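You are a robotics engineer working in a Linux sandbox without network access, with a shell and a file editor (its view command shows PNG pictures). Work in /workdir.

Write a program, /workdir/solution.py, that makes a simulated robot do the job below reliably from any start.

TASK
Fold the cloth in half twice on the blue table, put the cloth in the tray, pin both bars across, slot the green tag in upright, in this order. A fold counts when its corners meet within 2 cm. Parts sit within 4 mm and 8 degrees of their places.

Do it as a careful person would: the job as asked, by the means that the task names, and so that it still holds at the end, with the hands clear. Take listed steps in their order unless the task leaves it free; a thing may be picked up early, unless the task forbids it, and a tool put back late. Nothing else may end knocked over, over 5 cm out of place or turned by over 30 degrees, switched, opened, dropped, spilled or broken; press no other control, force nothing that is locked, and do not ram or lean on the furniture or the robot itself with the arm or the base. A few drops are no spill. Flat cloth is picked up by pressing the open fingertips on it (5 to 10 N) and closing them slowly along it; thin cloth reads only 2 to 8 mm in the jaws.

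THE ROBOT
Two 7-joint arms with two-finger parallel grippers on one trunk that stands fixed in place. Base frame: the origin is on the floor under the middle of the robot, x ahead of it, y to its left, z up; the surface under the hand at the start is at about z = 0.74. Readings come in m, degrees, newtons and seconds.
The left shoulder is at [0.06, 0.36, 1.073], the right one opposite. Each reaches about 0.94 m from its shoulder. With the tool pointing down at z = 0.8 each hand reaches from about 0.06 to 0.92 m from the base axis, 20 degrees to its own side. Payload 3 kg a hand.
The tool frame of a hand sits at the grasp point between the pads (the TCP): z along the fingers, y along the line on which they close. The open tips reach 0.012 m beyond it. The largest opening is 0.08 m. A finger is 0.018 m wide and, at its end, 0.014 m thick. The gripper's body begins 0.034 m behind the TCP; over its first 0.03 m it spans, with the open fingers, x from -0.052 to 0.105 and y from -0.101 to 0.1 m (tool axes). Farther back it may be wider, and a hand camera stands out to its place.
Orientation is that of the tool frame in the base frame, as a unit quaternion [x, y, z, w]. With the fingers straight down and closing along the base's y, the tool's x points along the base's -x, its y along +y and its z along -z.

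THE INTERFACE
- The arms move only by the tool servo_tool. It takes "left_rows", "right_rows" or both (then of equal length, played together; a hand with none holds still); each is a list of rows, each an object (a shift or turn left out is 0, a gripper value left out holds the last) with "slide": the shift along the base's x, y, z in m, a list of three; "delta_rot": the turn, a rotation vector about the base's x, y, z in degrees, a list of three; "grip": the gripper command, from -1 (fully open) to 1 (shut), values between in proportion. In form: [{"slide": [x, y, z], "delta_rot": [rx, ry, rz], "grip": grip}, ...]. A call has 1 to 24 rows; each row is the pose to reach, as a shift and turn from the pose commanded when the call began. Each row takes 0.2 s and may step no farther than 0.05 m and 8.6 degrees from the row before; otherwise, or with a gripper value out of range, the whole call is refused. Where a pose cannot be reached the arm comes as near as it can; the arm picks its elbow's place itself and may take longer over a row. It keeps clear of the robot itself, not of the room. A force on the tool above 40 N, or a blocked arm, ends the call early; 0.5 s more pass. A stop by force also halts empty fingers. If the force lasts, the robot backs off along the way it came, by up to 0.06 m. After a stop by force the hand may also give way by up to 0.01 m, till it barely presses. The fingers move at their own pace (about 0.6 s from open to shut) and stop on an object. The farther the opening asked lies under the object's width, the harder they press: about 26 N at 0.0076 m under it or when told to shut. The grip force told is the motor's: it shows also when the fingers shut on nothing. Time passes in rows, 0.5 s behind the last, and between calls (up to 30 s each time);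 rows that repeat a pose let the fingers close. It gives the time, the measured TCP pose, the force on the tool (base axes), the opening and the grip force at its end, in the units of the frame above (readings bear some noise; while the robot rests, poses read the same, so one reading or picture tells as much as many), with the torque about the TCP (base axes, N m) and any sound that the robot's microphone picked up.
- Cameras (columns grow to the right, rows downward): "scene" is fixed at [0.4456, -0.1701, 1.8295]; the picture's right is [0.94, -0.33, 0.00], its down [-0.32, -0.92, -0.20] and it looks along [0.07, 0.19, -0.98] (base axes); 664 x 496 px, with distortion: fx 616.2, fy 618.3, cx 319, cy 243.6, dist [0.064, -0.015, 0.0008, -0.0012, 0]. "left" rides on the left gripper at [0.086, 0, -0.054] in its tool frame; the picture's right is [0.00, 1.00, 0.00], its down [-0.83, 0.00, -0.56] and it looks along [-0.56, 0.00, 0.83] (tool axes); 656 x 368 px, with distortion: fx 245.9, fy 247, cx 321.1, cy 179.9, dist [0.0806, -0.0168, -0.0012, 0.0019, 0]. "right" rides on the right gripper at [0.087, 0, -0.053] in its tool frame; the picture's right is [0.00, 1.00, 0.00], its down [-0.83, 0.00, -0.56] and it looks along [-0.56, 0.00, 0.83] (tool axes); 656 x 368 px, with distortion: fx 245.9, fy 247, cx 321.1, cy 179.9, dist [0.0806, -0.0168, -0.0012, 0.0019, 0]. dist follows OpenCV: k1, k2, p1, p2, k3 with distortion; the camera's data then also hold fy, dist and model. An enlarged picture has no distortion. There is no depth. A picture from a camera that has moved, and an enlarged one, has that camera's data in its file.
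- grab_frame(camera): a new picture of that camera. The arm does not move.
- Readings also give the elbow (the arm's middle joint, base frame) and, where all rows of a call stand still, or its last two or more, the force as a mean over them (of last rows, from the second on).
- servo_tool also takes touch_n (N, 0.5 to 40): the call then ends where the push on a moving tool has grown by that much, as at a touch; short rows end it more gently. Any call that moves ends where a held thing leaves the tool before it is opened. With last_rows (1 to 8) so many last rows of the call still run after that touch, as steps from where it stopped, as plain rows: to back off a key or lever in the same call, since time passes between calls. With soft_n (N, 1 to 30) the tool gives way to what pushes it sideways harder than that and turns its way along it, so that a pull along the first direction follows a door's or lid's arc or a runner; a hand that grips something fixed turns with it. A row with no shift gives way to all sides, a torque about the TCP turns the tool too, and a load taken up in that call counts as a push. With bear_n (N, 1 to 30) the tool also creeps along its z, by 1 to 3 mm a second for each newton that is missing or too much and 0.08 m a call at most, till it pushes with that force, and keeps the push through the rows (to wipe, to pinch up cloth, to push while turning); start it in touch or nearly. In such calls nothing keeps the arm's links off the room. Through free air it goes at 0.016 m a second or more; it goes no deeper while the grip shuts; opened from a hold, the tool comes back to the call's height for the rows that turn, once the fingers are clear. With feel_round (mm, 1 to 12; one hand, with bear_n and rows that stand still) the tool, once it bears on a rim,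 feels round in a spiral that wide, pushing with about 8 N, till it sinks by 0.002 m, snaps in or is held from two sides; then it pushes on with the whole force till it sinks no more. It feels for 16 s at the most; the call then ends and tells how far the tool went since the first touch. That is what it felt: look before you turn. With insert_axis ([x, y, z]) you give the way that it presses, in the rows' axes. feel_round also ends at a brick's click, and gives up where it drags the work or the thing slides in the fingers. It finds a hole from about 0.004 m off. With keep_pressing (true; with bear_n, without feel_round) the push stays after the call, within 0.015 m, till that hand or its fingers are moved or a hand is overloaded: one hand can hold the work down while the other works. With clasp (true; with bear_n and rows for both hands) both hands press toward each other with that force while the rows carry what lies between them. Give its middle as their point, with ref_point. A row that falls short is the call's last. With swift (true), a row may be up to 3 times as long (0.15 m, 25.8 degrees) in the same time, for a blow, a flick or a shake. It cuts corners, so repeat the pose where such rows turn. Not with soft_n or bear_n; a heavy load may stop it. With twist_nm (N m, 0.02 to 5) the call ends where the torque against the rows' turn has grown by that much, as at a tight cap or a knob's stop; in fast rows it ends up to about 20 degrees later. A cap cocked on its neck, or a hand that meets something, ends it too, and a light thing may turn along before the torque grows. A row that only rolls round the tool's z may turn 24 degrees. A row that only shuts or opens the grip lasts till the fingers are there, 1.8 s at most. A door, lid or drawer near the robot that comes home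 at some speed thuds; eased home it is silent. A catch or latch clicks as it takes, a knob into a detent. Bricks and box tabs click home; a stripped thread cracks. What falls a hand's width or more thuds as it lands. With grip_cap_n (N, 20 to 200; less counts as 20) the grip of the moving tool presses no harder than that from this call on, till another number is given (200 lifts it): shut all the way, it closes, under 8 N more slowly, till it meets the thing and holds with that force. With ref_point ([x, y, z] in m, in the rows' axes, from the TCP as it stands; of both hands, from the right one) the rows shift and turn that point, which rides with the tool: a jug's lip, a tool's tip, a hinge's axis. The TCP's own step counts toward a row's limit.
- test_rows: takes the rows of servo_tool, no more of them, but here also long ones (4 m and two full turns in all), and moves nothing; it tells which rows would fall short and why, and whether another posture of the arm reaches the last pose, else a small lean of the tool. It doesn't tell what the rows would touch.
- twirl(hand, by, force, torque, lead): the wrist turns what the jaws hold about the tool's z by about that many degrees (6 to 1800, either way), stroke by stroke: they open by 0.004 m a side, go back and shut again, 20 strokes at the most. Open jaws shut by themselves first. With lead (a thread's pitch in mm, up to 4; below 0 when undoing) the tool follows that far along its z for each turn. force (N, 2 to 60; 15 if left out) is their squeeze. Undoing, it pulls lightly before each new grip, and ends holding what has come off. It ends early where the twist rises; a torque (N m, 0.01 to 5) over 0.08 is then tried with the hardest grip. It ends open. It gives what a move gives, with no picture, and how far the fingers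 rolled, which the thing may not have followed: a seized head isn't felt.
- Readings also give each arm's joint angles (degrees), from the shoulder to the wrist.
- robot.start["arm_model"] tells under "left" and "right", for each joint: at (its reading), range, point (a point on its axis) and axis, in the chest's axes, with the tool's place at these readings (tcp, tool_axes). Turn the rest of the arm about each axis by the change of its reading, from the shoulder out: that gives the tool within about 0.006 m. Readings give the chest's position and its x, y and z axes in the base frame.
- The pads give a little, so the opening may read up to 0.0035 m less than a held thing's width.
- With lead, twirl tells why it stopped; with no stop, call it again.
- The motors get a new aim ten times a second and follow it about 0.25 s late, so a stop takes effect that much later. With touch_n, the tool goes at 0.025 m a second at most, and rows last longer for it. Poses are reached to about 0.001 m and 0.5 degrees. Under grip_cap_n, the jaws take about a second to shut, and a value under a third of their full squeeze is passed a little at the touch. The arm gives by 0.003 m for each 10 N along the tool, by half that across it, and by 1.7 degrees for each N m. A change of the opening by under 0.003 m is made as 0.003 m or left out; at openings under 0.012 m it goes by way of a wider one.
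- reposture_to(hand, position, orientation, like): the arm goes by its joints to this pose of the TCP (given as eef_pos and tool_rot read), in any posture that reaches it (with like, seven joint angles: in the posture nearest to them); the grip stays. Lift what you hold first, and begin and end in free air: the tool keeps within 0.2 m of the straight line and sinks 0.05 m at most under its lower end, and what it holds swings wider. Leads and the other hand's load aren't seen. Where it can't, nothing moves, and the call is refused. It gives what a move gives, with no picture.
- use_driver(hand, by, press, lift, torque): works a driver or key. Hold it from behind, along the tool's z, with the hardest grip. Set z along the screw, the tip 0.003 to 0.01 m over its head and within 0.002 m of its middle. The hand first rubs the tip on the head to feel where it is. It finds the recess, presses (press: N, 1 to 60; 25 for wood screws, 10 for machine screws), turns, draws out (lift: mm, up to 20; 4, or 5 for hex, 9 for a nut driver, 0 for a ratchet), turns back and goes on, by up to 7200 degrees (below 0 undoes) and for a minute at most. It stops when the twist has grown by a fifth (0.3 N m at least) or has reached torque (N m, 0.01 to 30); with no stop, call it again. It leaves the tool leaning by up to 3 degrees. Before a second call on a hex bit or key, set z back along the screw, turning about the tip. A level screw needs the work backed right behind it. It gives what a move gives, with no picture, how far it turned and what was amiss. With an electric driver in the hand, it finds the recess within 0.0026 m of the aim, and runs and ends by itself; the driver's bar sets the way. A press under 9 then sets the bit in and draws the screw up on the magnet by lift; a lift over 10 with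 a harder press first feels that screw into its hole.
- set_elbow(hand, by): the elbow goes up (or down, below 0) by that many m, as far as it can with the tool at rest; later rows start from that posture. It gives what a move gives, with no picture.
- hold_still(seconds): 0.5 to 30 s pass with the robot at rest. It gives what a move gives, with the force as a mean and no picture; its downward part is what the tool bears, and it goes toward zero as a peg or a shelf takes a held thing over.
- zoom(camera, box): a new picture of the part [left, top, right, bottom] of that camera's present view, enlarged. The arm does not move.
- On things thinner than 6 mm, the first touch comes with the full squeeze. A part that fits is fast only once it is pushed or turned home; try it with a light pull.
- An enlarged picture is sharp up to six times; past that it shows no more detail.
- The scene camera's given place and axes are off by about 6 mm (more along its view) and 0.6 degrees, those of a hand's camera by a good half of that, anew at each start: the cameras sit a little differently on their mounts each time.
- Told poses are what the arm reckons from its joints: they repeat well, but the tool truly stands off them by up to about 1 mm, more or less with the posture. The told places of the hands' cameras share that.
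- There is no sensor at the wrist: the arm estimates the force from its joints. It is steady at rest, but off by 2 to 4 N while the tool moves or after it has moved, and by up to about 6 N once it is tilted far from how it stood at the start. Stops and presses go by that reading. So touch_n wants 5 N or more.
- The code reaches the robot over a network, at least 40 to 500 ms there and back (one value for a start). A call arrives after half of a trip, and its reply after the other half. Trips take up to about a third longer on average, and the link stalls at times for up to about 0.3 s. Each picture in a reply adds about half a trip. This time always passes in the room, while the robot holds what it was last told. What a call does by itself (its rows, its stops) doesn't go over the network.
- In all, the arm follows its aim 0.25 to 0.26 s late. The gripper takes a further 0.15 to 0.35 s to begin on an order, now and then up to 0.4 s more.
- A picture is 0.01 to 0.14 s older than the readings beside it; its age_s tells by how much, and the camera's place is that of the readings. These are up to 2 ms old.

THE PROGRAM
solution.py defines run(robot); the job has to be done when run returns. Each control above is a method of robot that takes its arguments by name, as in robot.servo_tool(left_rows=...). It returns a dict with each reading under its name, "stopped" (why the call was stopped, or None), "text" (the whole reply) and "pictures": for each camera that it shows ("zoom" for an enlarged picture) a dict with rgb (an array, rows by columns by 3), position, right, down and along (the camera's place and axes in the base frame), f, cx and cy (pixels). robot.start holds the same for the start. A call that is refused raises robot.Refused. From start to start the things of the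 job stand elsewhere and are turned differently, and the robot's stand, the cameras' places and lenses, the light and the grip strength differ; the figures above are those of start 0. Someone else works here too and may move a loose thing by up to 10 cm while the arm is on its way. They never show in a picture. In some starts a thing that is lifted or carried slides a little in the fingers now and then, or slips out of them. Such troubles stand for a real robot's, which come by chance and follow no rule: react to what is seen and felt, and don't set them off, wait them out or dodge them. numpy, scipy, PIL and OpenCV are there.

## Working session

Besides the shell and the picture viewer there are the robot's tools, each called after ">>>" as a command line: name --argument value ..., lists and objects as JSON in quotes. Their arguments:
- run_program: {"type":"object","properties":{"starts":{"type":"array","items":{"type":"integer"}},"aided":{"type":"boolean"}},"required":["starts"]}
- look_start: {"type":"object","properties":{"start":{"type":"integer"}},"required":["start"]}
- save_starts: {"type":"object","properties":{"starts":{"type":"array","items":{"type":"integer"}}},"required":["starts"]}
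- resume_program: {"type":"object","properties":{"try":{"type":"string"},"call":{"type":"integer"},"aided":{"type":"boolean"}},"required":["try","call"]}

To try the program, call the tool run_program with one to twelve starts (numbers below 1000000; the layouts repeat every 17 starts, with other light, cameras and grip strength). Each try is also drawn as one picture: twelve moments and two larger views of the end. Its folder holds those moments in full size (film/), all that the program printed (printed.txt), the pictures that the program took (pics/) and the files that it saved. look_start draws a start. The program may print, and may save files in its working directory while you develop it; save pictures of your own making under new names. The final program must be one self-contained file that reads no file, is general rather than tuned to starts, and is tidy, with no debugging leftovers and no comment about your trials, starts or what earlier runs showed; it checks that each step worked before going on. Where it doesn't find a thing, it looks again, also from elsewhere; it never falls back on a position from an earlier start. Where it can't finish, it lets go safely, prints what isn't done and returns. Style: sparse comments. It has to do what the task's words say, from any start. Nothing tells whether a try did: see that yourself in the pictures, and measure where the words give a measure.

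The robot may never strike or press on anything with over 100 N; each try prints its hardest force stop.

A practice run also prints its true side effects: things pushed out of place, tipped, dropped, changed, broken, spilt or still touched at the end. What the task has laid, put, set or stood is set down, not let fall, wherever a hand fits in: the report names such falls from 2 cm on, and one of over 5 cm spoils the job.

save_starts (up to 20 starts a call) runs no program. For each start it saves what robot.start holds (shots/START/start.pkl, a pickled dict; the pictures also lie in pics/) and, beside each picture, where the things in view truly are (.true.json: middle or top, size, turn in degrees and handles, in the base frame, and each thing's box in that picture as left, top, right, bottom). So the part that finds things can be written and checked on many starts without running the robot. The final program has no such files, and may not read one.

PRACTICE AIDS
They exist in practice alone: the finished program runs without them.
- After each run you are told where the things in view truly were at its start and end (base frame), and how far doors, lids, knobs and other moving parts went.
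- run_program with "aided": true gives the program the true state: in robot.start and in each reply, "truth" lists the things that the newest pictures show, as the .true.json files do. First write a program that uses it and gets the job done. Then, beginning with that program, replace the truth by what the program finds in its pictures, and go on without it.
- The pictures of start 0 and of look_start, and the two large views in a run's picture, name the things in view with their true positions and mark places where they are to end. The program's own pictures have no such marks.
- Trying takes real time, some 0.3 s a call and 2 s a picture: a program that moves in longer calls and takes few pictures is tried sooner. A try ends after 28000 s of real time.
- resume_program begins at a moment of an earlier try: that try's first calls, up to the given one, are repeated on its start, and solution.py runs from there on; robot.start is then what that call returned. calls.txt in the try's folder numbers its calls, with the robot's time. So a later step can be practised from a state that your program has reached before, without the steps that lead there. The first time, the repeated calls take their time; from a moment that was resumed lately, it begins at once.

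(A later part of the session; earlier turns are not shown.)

```bash
cd /workdir && ls && ls dev && ls runs | tail -5 && cat dev/lib.py && cat dev/c.py
```

```text
dev
geo.py
last.sh
mk.sh
mont.py
pics
res.sh
runs
shots
solution.py
start0
view
c.py
e1.py
e10.py
e11.py
e12.py
e13.py
e14.py
e15.py
e16.py
e17.py
e18.py
e19.py
e2.py
e20.py
e21.py
e22.py
e23.py
e24.py
e25.py
e26.py
e27.py
e28.py
e29.py
e3.py
e4.py
e5.py
e6.py
e7.py
e8.py
e9.py
f.py
lay.py
lib.py
p1.py
queue.txt
044_start17
045_start17
046_start17
047_start17
048_start17
import numpy as np, cv2, pickle, time
from scipy.spatial.transform import Rotation as R, Slerp
np.set_printoptions(precision=4,suppress=True,linewidth=160)
DOWN = R.from_quat([0,1,0,0])
def rx(a): return R.from_euler('x',a,degrees=True)
def ry(a): return R.from_euler('y',a,degrees=True)
def rz(a): return R.from_euler('z',a,degrees=True)
def ori(yaw=0, pitch=0, roll=0):
    return rz(yaw)*ry(pitch)*rx(roll)*DOWN
def G(w): return float(np.clip(1-2*w/0.08,-1,1))
def V(*a): return np.array(a,float)
class Bot:
    def __init__(s, robot):
        s.r=robot; s.last=robot.start; s.n=0
        s.cmd={h:(s.pos(h),s.rot(h)) for h in('left','right')}
    def pos(s,h): return np.array(s.last[h+'_eef_pos'])
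    def rot(s,h): return R.from_quat(s.last[h+'_tool_rot'])
    def force(s,h): return np.array(s.last[h+'_wrist_force'])
    def width(s,h): return s.last[h+'_grip_width']
    def sync(s,h): s.cmd[h]=(s.pos(h),s.rot(h))
    def state(s,h): return f"{h[0]} p={s.pos(h)} c={s.cmd[h][0]} F={s.force(h)} w={s.width(h)} gf={s.last[h+'_grip_force']}"
    def play(s,paths,**kw):
        n=len(next(iter(paths.values())))
        for a in range(0,n,24):
            args={}
            for h,path in paths.items():
                p0,q0=s.cmd[h]; rows=[]
                for p,q,g in path[a:a+24]:
                    row=dict(slide=[float(v) for v in p-p0],delta_rot=[float(v) for v in (q*q0.inv()).as_rotvec(degrees=True)])
                    if g is not None: row['grip']=g
                    rows.append(row)
                args[h+'_rows']=rows
            s.last=s.r.servo_tool(**args,**kw)
            for h,path in paths.items():
                s.cmd[h]=path[a:a+24][-1][:2]
                if s.last['stopped'] or 'bear_n' in kw or 'out of reach' in s.last['text']: s.sync(h)
            print(f"t={s.last['time_s']}",' | '.join(s.state(h) for h in paths),(s.last['stopped'] or '')[:90])
            extra=[l for l in s.last['text'].split('\n') if not l.startswith(('time_s','left_','right_','chest','left joints','right joints','stopped','stops so far'))]
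            if extra: print('   >>',extra)
            if s.last['stopped']: break
        return s.last
    def move(s,step=0.045,turn=8,grip=None,n=1,hold=0,left=None,right=None,**kw):
        tg={h:t for h,t in(('left',left),('right',right)) if t is not None}
        for h,(p,q) in tg.items():
            p0,q0=s.cmd[h]
            if q is None: q=q0
            n=max(n,int(np.ceil(np.linalg.norm(p-p0)/step)),int(np.ceil(np.degrees((q*q0.inv()).magnitude())/turn)))
        paths={}
        for h,(p,q) in tg.items():
            p0,q0=s.cmd[h]
            if q is None: q=q0
            w=(q*q0.inv()).as_rotvec()
            paths[h]=[(p0+(np.array(p)-p0)*t,R.from_rotvec(w*t)*q0,grip) for t in list(np.arange(1,n+1)/n)+[1]*hold]
        return s.play(paths,**kw)
    def go(s,h,p,q=None,**kw): return s.move(**{h:(np.array(p,float),q)},**kw)
    def grips(s,hs,gs,**kw):
        return s.play({h:[(*s.cmd[h],g) for g in gs] for h in hs},**kw)
    def snap(s,cam,name=None,box=None):
        r=s.r.zoom(camera=cam,box=[int(b) for b in box]) if box is not None else s.r.grab_frame(camera=cam)
        pic=r['pictures']['zoom' if box is not None else cam]
        s.truth=r.get('truth'); s.n+=1
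        if name:
            cv2.imwrite(f'{s.n:02d}_{name}.png',pic['rgb'][:,:,::-1]); pickle.dump(dict(pic,truth=s.truth),open(f'{s.n:02d}_{name}.pkl','wb'))
            c=s.thing('cloth')
            if c: print(name,'cloth',c['own_corners'],'top',c['top_z'],'open',c['lies_open'],'ctr',c['centre'])
        return pic
    def thing(s,name):
        for t in getattr(s,'truth',None) or s.last.get('truth') or []:
            if t['name']==name: return t
    def scene(s,name,c,half=0.25):
        cam=s.r.start['pictures']['scene'] if 'scene' in s.r.start.get('pictures',{}) else s.__dict__.setdefault('sc',None) or s.snap('scene')
        s.sc=cam
        q=(np.array(c)-cam['position'])@np.array([cam['right'],cam['down'],cam['along']]).T
        u,v=cam['cx']+cam['f']*q[0]/q[2],cam['cy']+cam['f']*q[1]/q[2]; r=cam['f']*half/q[2]
        return s.snap('scene',name,[max(0,u-r*1.2),max(0,v-r*.9),min(664,u+r*1.2),min(496,v+r*.9)])
    def pinch(s,h,w0,force=7,rows=10):
        s.go(h,s.cmd[h][0]-V(0,0,0.03),step=0.004,touch_n=5)
        s.grips([h],[G(w0)]*3+[G(w0*(1-(i+1)/rows)) for i in range(rows)]+[1]*3,bear_n=force)
def unit(v): return v/np.linalg.norm(v)
Z=V(0,0,1)
def corners(b):
    c=np.array(b.thing('cloth')['own_corners']); c[:,2]=0.74
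    m=c.mean(0); out={}
    for p in c: out[('n' if p[0]<m[0] else 'f')+('l' if p[1]>m[1] else 'r')]=p
    return out
_LOG=open('log.txt','w')
def print(*a):
    _LOG.write(' '.join(str(x) for x in a)+'\n'); _LOG.flush()
def pinch(b,T,w0=0.04,force=5,n=8):
    b.move(**{h:(p+Z*0.08,q) for h,(p,q) in T.items()},grip=G(w0))
    b.move(**{h:(p+Z*0.026,q) for h,(p,q) in T.items()},step=0.02)
    for h in T: b.go(h,b.cmd[h][0]-V(0,0,0.018),step=0.002,touch_n=5)
    b.play({h:[(b.cmd[h][0],b.cmd[h][1],G(w0))]*3+[(b.cmd[h][0],b.cmd[h][1],G(w0*max(0,1-(i+1)/n))) for i in range(n+2)] for h in T},bear_n=force)
def drape(b,hs,d,run,zend,N=20):
    S={h:b.cmd[h] for h in hs}
    b.play({h:[(p+d*run*t+Z*(zend-p[2])*t**1.3,q,1) for t in np.arange(1,N+1)/N] for h,(p,q) in S.items()})
def gaps(b):
    c=np.array(b.thing('cloth')['own_corners'])
    print('GAPS',[f'{i}{j}:{np.linalg.norm(c[i]-c[j])*1000:.0f}' for i in range(4) for j in range(i)])
def park(b): b.move(left=(V(0.45,0.5,1.0),ori()),right=(V(0.45,-0.55,1.0),ori()))
def popq():
    import fcntl
    f=open('/workdir/dev/queue.txt','r+'); fcntl.flock(f,fcntl.LOCK_EX)
    L=f.read().strip().split('\n'); f.seek(0); f.truncate(); f.write('\n'.join(L[1:])+'\n'); f.close()
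    P=eval('dict('+L[0]+')'); print('PARAMS',P); return P
def rel(b,name,o,cam="left",save=True):
    pic=b.snap(cam,None); cv2.imwrite(f"{b.n:02d}_{name}.png",pic["rgb"][:,:,::-1])
    c=b.thing('cloth')
    if c is None: print('REL',name,'unseen'); return
    k=np.array(c['own_corners']); g=max(np.linalg.norm(k[i]-k[j]) for i in range(4) for j in range(i))
    print('REL',name,((k-o)*1000).round().astype(int).tolist(),'top',c['top_z'],'maxgap %.0f'%(g*1000))
H=('left','right'); EX=V(1,0,0); EY=V(0,1,0)
def ease(b,T,speed=0.03,turn=5,hold=0,grip=None,**kw):
    n=2
    for h,(p,q) in T.items():
        p0,q0=b.cmd[h]; q=q0 if q is None else q
        n=max(n,int(np.ceil(1.57*np.linalg.norm(p-p0)/speed)),int(np.ceil(1.57*np.degrees((q*q0.inv()).magnitude())/turn)))
    ts=list(0.5-0.5*np.cos(np.pi*np.arange(1,n+1)/n))+[1]*hold; paths={}
    for h,(p,q) in T.items():
        p0,q0=b.cmd[h]; q=q0 if q is None else q; w=(q*q0.inv()).as_rotvec()
        paths[h]=[(p0+(p-p0)*t,R.from_rotvec(w*t)*q0,grip) for t in ts]
    return b.play(paths,**kw)
def shift(b,d,hs=H,**kw): b.move(**{h:(b.cmd[h][0]+d,None) for h in hs},**kw)
def bars(b): return sorted([t for t in b.truth if t['name']=='keeper bar'],key=lambda t:t['centre'][0])
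def dirv(a): return V(np.cos(np.radians(a)),np.sin(np.radians(a)),0)
def ang(v): return float(np.degrees(np.arctan2(v[1],v[0])))
def flat(p,z=0.74): return V(p[0],p[1],z)
def K(b,cam='scene'):
    b.snap(cam); return np.array(b.thing('cloth')['own_corners'])
def score(b,name,u,d,cam='scene'):
    k=K(b,cam); c=b.thing('cloth'); g=max(np.linalg.norm(k[i]-k[j]) for i in range(4) for j in range(i))
    A=(k-k.mean(0))@np.array([u,-d,Z]).T*1000; o=(k.mean(0)-b.cmd['right'][0])@np.array([u,-d,Z]).T*1000
    print('REL',name,A.round().astype(int).tolist(),'splay %.1f delta %.1f'%tuple(((A[0]+A[3]-A[1]-A[2])/2)[[0,2 if 'hang' in name else 1]]),'from tcp',o.round(),'top',c['top_z'],'ctr',c['centre'],'GAP %.0f'%(g*1000))
def pairs(name,k,o): print('REL',name,((k-o)*1000).round().astype(int).tolist(),'L',((k[0]-k[3])*1000).round(),'R',((k[1]-k[2])*1000).round())
def carry(b,mid,yaw,**kw):
    m=(b.cmd['left'][0]+b.cmd['right'][0])/2; r=rz(yaw-ang(b.cmd['left'][0]-b.cmd['right'][0])+90)
    ease(b,{h:(mid+r.apply(b.cmd[h][0]-m),r*b.cmd[h][1]) for h in H},**kw)

def origin(b): return flat([t for t in b.truth if t['name']=='tray' and 'top' in t][0]['top'],0)-V(0.545,0.215,0)
def first(b,g,O):
    k=K(b); c=k*V(1,1,0)+Z*0.74
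    L=(c[0]+c[3])/2; Rr=(c[1]+c[2])/2; ey=unit(L-Rr); yaw=ang(ey)-90
    T={'left':(L-ey*0.03,ori(yaw-90,5)),'right':(Rr+ey*0.03,ori(yaw+90,5))}
    b.move(**{h:(p+Z*0.15,q) for h,(p,q) in T.items()},grip=G(0.04))
    b.move(**{h:(p+Z*0.022,q) for h,(p,q) in T.items()},step=0.03)
    for h in T: b.go(h,b.cmd[h][0]-V(0,0,0.014),step=0.002,touch_n=5)
    b.play({h:[(*b.cmd[h],G(0.04))]*3+[(*b.cmd[h],G(0.04*max(0,1-(i+1)/8))) for i in range(10)] for h in T},bear_n=5,grip_cap_n=40)
    shift(b,Z*0.13,step=0.012)
    u=dirv(30); swing(b,O+V(0.515,-0.135,0.88)-u*0.095,30-yaw,speed=0.02,turn=3)
    drape(b,H,u,0.15,0.76)
    b.grips(H,[G(0.04)]*2); shift(b,Z*0.1,step=0.025); J(b)
    k=K(b,'left'); pairs('fold1',rz(-30).apply(k-k.mean(0)),0); return k
def shot(b,cam,name,box=None):
    pic=b.snap(cam,None,box); cv2.imwrite(f'{b.n:02d}_{name}.png',pic['rgb'][:,:,::-1]); pickle.dump(dict(pic,truth=b.truth),open(f'{b.n:02d}_{name}.pkl','wb'))
    c=b.thing('cloth'); return np.array(c['own_corners']) if c else None
def trows(b,way):
    args={}
    for h in H:
        p0,q0=b.cmd[h]
        args[h+'_rows']=[dict(slide=[float(v) for v in w[h][0]-p0],delta_rot=[float(v) for v in (w[h][1]*q0.inv()).as_rotvec(degrees=True)]) for w in way]
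    return b.r.test_rows(**args)['text']
def pair(m,yaw,s,pl,pr,z):
    u=dirv(yaw); return {'left':(flat(m+u*s/2,z),ori(yaw-180,pl)),'right':(flat(m-u*s/2,z),ori(yaw,pr))}
def J(b): print('JOINTS',b.last['left_joint angles'],b.last['right_joint angles'])
def repost(b,h,p,yaw,pitch=0):
    sg=1 if h=='left' else -1; az=-sg*ang(p-V(0.06,0.36*sg,0))
    like=[az,10,0,115,0,55,az+sg*yaw]
    b.last=b.r.reposture_to(hand=h,position=[float(v) for v in p],orientation=[float(v) for v in ori(yaw,pitch).as_quat()],like=like)
    b.cmd[h]=(p,ori(yaw,pitch)); J(b)
def press2(b,T,w0,F,n=10,cap=40,z=0.764):
    b.move(**{h:(flat(p,0.81),q) for h,(p,q) in T.items()},grip=G(w0))
    b.move(**{h:(flat(p,z if h=='right' else z+0.002),q) for h,(p,q) in T.items()},step=0.02)
    for h in T: b.go(h,b.cmd[h][0]-V(0,0,0.018),step=0.002,touch_n=5)
    b.play({h:[(*b.cmd[h],G(w0))]*3+[(*b.cmd[h],G(w0*max(0,1-(i+1)/n))) for i in range(n+2)] for h in T},bear_n=F,grip_cap_n=cap)
def rep(b,name,u,d,cam='right',box=None):
    k=shot(b,cam,name,box)
    if k is None: k=K(b,'scene')
    g=max(np.linalg.norm(k[i]-k[j]) for i in range(4) for j in range(i))
    A=(k-k.mean(0))@np.array([u,-d,Z]).T*1000; L=A[:,1] if 'hang' not in name else -A[:,2]
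    print('REL',name,A.round().astype(int).tolist(),'splay %.0f delta %.0f e %.0f'%((A[0]+A[3]-A[1]-A[2])[0]/2,(L[0]+L[3]-L[1]-L[2])/2,(L[2]+L[3]-L[0]-L[1])/2),'ctr',(k.mean(0)*1000).round(),'top',b.thing('cloth')['top_z'],'w',b.width('left'),b.width('right'),'GAP %.0f'%(g*1000))
def rigid(b,m,r,m2): return {h:(m2+r.apply(b.cmd[h][0]-m),r*b.cmd[h][1]) for h in H}
def swing(b,m2,yaw,speed=0.025,turn=5,hold=2):
    m=(b.cmd['left'][0]+b.cmd['right'][0])/2; n=max(3,int(1.57*max(np.linalg.norm(m2-m)/speed,abs(yaw)/turn))+1)
    ts=list(0.5-0.5*np.cos(np.pi*np.arange(1,n+1)/n))+[1]*hold; W=[rigid(b,m,rz(yaw*t),m+(m2-m)*t) for t in ts]
    b.play({h:[(*w[h],None) for w in W] for h in H})
```

```bash
cd /workdir && for f in e18 e23 e24 e25 e29; do echo "### $f"; cat dev/$f.py; done
```

```text
### e18
def rep1(b,name,u,cam='scene',hang=False):
    k=K(b,cam) if cam=='scene' else shot(b,cam,name); A=np.array([u if not hang else Z,np.cross(Z,u)]).T*1000
    print('REL',name,'L',((k[0]-k[3])@A).round(),'R',((k[1]-k[2])@A).round(),'top',b.thing('cloth')['top_z'],'w',b.width('left'),b.width('right')); return k
def rep4(b,name,u,d,cam='right',hang=False):
    k=shot(b,cam,name) if cam!='scene' else None
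    if k is None: k=K(b,'scene')
    g=max(np.linalg.norm(k[i]-k[j]) for i in range(4) for j in range(i))
    A=(k-k.mean(0))@np.array([u,-d,Z]).T*1000; L=A[:,1] if not hang else -A[:,2]; C=A[:,0]
    f=lambda v,s: float(np.dot(v,s))/2
    print('REL',name,'splay %.0f a %.0f t %.0f | delta %.0f e %.0f s %.0f'%(f(C,[1,-1,-1,1]),f(C,[1,1,-1,-1]),f(C,[1,-1,1,-1]),f(L,[1,-1,-1,1]),f(L,[-1,-1,1,1]),f(L,[1,-1,1,-1])),'ctr',(k.mean(0)*1000).round(),'top',b.thing('cloth')['top_z'],'w',b.width('left'),b.width('right'),'GAP %.0f'%(g*1000))
    return k
def first(b,g,O):
    k=K(b); c=k*V(1,1,0)+Z*0.74; w0=g('w1',0.04); n=g('n1',8)
    L=(c[0]+c[3])/2; Rr=(c[1]+c[2])/2; ey=unit(L-Rr); yaw=ang(ey)-90; ex=dirv(yaw); i=g('in1',0.03)
    T={'left':(L-ey*i+ex*g('oL',0),ori(yaw-90,5)),'right':(Rr+ey*i+ex*g('oR',0),ori(yaw+90,5))}
    b.move(**{h:(p+Z*0.15,q) for h,(p,q) in T.items()},grip=G(w0))
    b.move(**{h:(p+Z*0.022,q) for h,(p,q) in T.items()},step=0.03)
    for h in T: b.go(h,b.cmd[h][0]-V(0,0,0.014),step=0.002,touch_n=5)
    b.play({h:[(*b.cmd[h],G(w0))]*3+[(*b.cmd[h],G(w0*max(0,1-(i+1)/n))) for i in range(n+2)] for h in T},bear_n=5,grip_cap_n=40)
    shift(b,Z*(0.15-w0/2),step=0.012)
    u=dirv(30); swing(b,O+V(0.515,-0.135,0.90-w0/2)-u*0.095,30-yaw,speed=0.02,turn=3)
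    rep1(b,'hang1',u,'scene',True)
    drape(b,H,u,0.17-w0/2,0.76)

    b.grips(H,[G(0.04)]*2); shift(b,Z*0.1,step=0.025)
    return rep1(b,'fold1',u,'scene')
def second(b,g,O):
    k=K(b,'right'); m=flat(k.mean(0)); v=unit(flat(k[0]+k[3]-k[1]-k[2],0)); u=V(v[1],-v[0],0); yaw=ang(u); m=m+v*g('dy',0)
    T={'right':(m+u*g('r',0.002),ori(yaw,g('pr',0))),'left':(m+u*g('l',0.108),ori(yaw-180,g('pl',-12)))}
    press2(b,T,g('w0',0.05),g('F',8),cap=g('cap',40))
    shift(b,Z*0.18,step=0.012,hold=2)
    rep4(b,'hang',u,-v,hang=True); shot(b,'left','hang')
    swing(b,O+V(0.65,-0.12,0.935),90-yaw)
    drape(b,H,-EX,0.19,0.762,22)
    rep4(b,'end',EY,-EX,'scene')
    shift(b,-EX*0.03,step=0.006)
    b.grips(H,[G(0.035)]*2,grip_cap_n=200); shift(b,Z*0.06,step=0.02)
    rep4(b,'free',EY,-EX)
def run(robot):
    b=Bot(robot); P=popq(); g=P.get; O=V(0,0,0)
    if g('full'):
        park(b); b.snap('scene'); O=origin(b)
        k=first(b,g,O); m=flat(k.mean(0),0.88); u=dirv(30)
        b.move(left=(m+u*0.2+EY*0.05,ori(-150,-12)),right=(m-u*0.02,ori(30)))
        shot(b,'right','over')
    second(b,g,O)
### e23
def modes(k,o,u,v,hang=False):
    A=(k-o)@np.array([u,v,Z]).T*1000; C=A[:,0]; L=-A[:,2] if hang else np.abs(A[:,1]); f=lambda x,s: float(np.dot(x,s))/2
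    return 'splay %3.0f a %3.0f t %3.0f | delta %3.0f e %3.0f s %3.0f | u %.0f len %.0f'%(f(C,[1,-1,-1,1]),f(C,[1,1,-1,-1]),f(C,[1,-1,1,-1]),f(L,[1,-1,-1,1]),f(L,[-1,-1,1,1]),f(L,[1,-1,1,-1]),C.mean(),L.mean())
def handframe(b):
    l,r=b.pos('left'),b.pos('right'); u=unit(flat(l-r,0)); return r,u,np.cross(Z,u)
def aim(k,g):
    m=flat(k[[2,3]].mean(0)); v=unit(flat(k[0]+k[3]-k[1]-k[2],0)); u=V(v[1],-v[0],0); yaw=ang(u); m=m+v*(g('dy',0)+(k.mean(0)-m)@v)
    return {'right':(m+u*g('r',0)+v*g('dr',0),ori(yaw,g('pr',0),g('rr',0))),'left':(m+u*g('l',0.11)+v*g('dl',0),ori(yaw-180,g('pl',-12),g('rl',0)))},m,u,v
def pinch2(b,T,w0,F,n=10):
    b.move(**{h:(flat(p,0.785),q) for h,(p,q) in T.items()},grip=G(w0))
    b.move(**{h:(flat(p,0.760 if h=='right' else 0.763),q) for h,(p,q) in T.items()},step=0.013)
    for h in T: b.go(h,b.cmd[h][0]-V(0,0,0.014),step=0.002,touch_n=5)
    b.play({h:[(*b.cmd[h],G(w0))]*3+[(*b.cmd[h],G(w0*max(0,1-(i+1)/n))) for i in range(n+2)] for h in T},bear_n=F,grip_cap_n=40)
def unpinch(b,w,F=4,n=8):
    b.play({h:[(*b.cmd[h],G(w*min(1,(i+1)/n))) for i in range(n+1)] for h in H},bear_n=F,grip_cap_n=200)
    shift(b,Z*0.03,step=0.015)
def run(robot):
    b=Bot(robot); P=popq()
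    for D in P['L']:
        g={**P,**D}.get
        k=K(b); T,m,u,v=aim(k,g); print('REL before',D,modes(k,m,u,v),'top',b.thing('cloth')['top_z'])
        pinch2(b,T,g('w0',0.05),g('F',8)); st=b.last['stopped']; z=[b.pos(h)[2] for h in H]
        b.grips(H,[1]*2)
        k=K(b); print('REL  pinch',modes(k,*handframe(b)),'w %.1f %.1f'%(b.width('left')*1000,b.width('right')*1000),'z',z,'top',b.thing('cloth')['top_z'],(st or '')[:30])
        shot(b,'right','r',[230,170,410,300])
        unpinch(b,g('w0',0.05)+0.012)
### e24
def W(b): return 'w %.1f %.1f'%(b.width('left')*1000,b.width('right')*1000)
def trial(b,g,D):
    k=K(b); T,m,u,v=aim(k,g); print('REL before',D,modes(k,m,u,v),'top',b.thing('cloth')['top_z'])
    pinch2(b,T,g('w0',0.05),g('F',8),g('n',10)); st=b.last['stopped']; w=W(b)
    shift(b,Z*g('up',0.008),step=0.004,hold=2,grip=1)
    k=K(b); print('REL  pinch',modes(k,*handframe(b)),w,W(b),'top',b.thing('cloth')['top_z'],(st or '')[:30])
    if g('pics',1): shot(b,'left','l',[230,150,410,280]); shot(b,'right','r',[230,170,410,300])
    return k
def run(robot):
    b=Bot(robot); P=popq()
    for D in P['L']:
        g={**P,**D}.get; trial(b,g,D)
        shift(b,-Z*(g('up',0.008)-0.001),step=0.004)
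        unpinch(b,g('w0',0.05)+0.016)
### e25
def gap(k): return max(np.linalg.norm(k[i]-k[j]) for i in range(4) for j in range(i))*1000
def say(b,name,hang=False,cam='scene',pic=None):
    k=(shot(b,cam,name,pic) if cam!='scene' else None)
    if k is None: k=K(b)
    print('REL %6s'%name,modes(k,*handframe(b),hang),W(b),'top',b.thing('cloth')['top_z'],'ctr',b.thing('cloth')['centre'],'GAP %.0f'%gap(k)); return k
def mid(b): return (b.cmd['left'][0]+b.cmd['right'][0])/2
def lay(b,g,z):
    drape(b,H,-EX,g('run',0.19),z,22); shift(b,-EX*g('drag',0.02),step=0.006)
def let(b,g): b.grips(H,[G(g('wo',0.03))]*2,grip_cap_n=200); shift(b,Z*0.06,step=0.02)
def chain(b,g,O):
    trial(b,g,{})
    shift(b,Z*0.17,step=0.012,hold=2); say(b,'hang',True,'right')
    swing(b,O+V(0.65,-0.12,0.935),90-ang(handframe(b)[1]))
    lay(b,g,0.762); let(b,g); say(b,'table',cam='right')
    if not g('tray',1): return
    shift(b,-Z*(0.06+g('deeper',0.003)),step=0.02); b.grips(H,[G(0.02),G(0.01),1,1,1],grip_cap_n=40)
    b.play({h:[(p+EX*0.15*t+Z*0.19*(1-(1-t)**1.3),q,1) for t in np.arange(1,17)/16] for h,(p,q) in b.cmd.items()})
    swing(b,O+V(0.66,0.215,0.96),0); say(b,'hang2',True,'right')
    shift(b,-Z*0.025,step=0.012); lay(b,g,0.775); let(b,g); say(b,'tray',cam='right'); shot(b,'left','tray')
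def run(robot):
    b=Bot(robot); P=popq(); g=P.get; O=V(0,0,0)
    if g('full'):
        park(b); b.snap('scene'); O=origin(b)
        k=first(b,g,O); m=flat(k.mean(0),0.88); u=dirv(30)
        b.move(left=(m+u*0.2+EY*0.05,ori(-150,-12)),right=(m+u*0.02,ori(30)))
        shot(b,'right','over')
    chain(b,g,O)
### e29
def flare(b,k):
    o,u,v=handframe(b); return (k[0]+k[3]-k[1]-k[2])@v*500
def ridge(b,g,m,u,v):
    yaw=ang(u); c=m+u*g('cu',0.06); s=g('span',0.08); p=g('ph',-20)
    T={'left':(c+v*s,ori(yaw-90,p)),'right':(c-v*s,ori(yaw+90,p))}
    b.move(**{h:(flat(p,0.83)+(p-c)*0.4,q) for h,(p,q) in T.items()},grip=-1)
    b.move(**{h:(flat(p,0.765),q) for h,(p,q) in T.items()},step=0.025)
    for h in T: b.go(h,b.cmd[h][0]-V(0,0,0.016),step=0.002,touch_n=5)
    n=g('np',12); D={'left':-v*g('push',0.032),'right':v*g('push',0.032)}
    b.play({h:[(b.cmd[h][0]+D[h]*min(1,max(0,(i-2)/n)),b.cmd[h][1],None) for i in range(n+4)] for h in T},bear_n=g('Fp',6))
    print('REL  push',modes(K(b),m,u,v),'top',b.thing('cloth')['top_z'],b.pos('left'),b.pos('right'))
    b.move(**{h:(b.cmd[h][0]+Z*0.08-D[h],None) for h in T},step=0.02)
    print('REL  tent',modes(K(b),m,u,v),'top',b.thing('cloth')['top_z'])
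def grasp(b,g,T):
    w=g('wg',0.05)
    b.move(**{h:(flat(p,0.84),q) for h,(p,q) in T.items()},grip=G(w))
    if g('pics',1): shot(b,'left','lt',[200,130,440,300]); shot(b,'right','rt',[200,130,440,300])
    b.move(**{h:(flat(p,g('zg',0.762)),q) for h,(p,q) in T.items()},step=0.02); n=int(round(w/0.008))
    b.grips(H,[G(w*(1-(i+1)/n)) for i in range(n)]+[1],grip_cap_n=g('cap',40)); w=W(b)
    shift(b,Z*0.01,step=0.004,hold=2,grip=1)
    print('REL grasp',modes(K(b),*handframe(b)),w,W(b),'top',b.thing('cloth')['top_z'])
    if g('pics',1): shot(b,'left','l',[200,130,440,300]); shot(b,'right','r',[200,130,440,300])
def chain(b,g,O):
    k=K(b); T,m,u,v=aim(k,g); print('REL before',modes(k,m,u,v))
    ridge(b,g,m,u,v); grasp(b,g,T)
    shift(b,Z*0.16,step=0.012,hold=2); k=say(b,'hang',True,'right'); print('REL flare %.0f'%flare(b,k))
    swing(b,O+V(0.65,-0.12,0.93),90-ang(handframe(b)[1]))
    lay(b,g,0.762); let(b,g); say(b,'table',cam='right')
    if not g('tray',1): return
    shift(b,-Z*(0.06+g('deeper',0.0)),step=0.02); b.grips(H,[G(0.02),G(0.01),1,1,1],grip_cap_n=40)
    b.play({h:[(p+EX*0.15*t+Z*0.19*(1-(1-t)**1.3),q,1) for t in np.arange(1,17)/16] for h,(p,q) in b.cmd.items()})
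    swing(b,O+V(0.66,0.215,0.96),0); k=say(b,'hang2',True); print('REL flare %.0f'%flare(b,k))
    shift(b,-Z*0.025,step=0.012); lay(b,g,0.775); let(b,g); say(b,'tray',cam='right')
```

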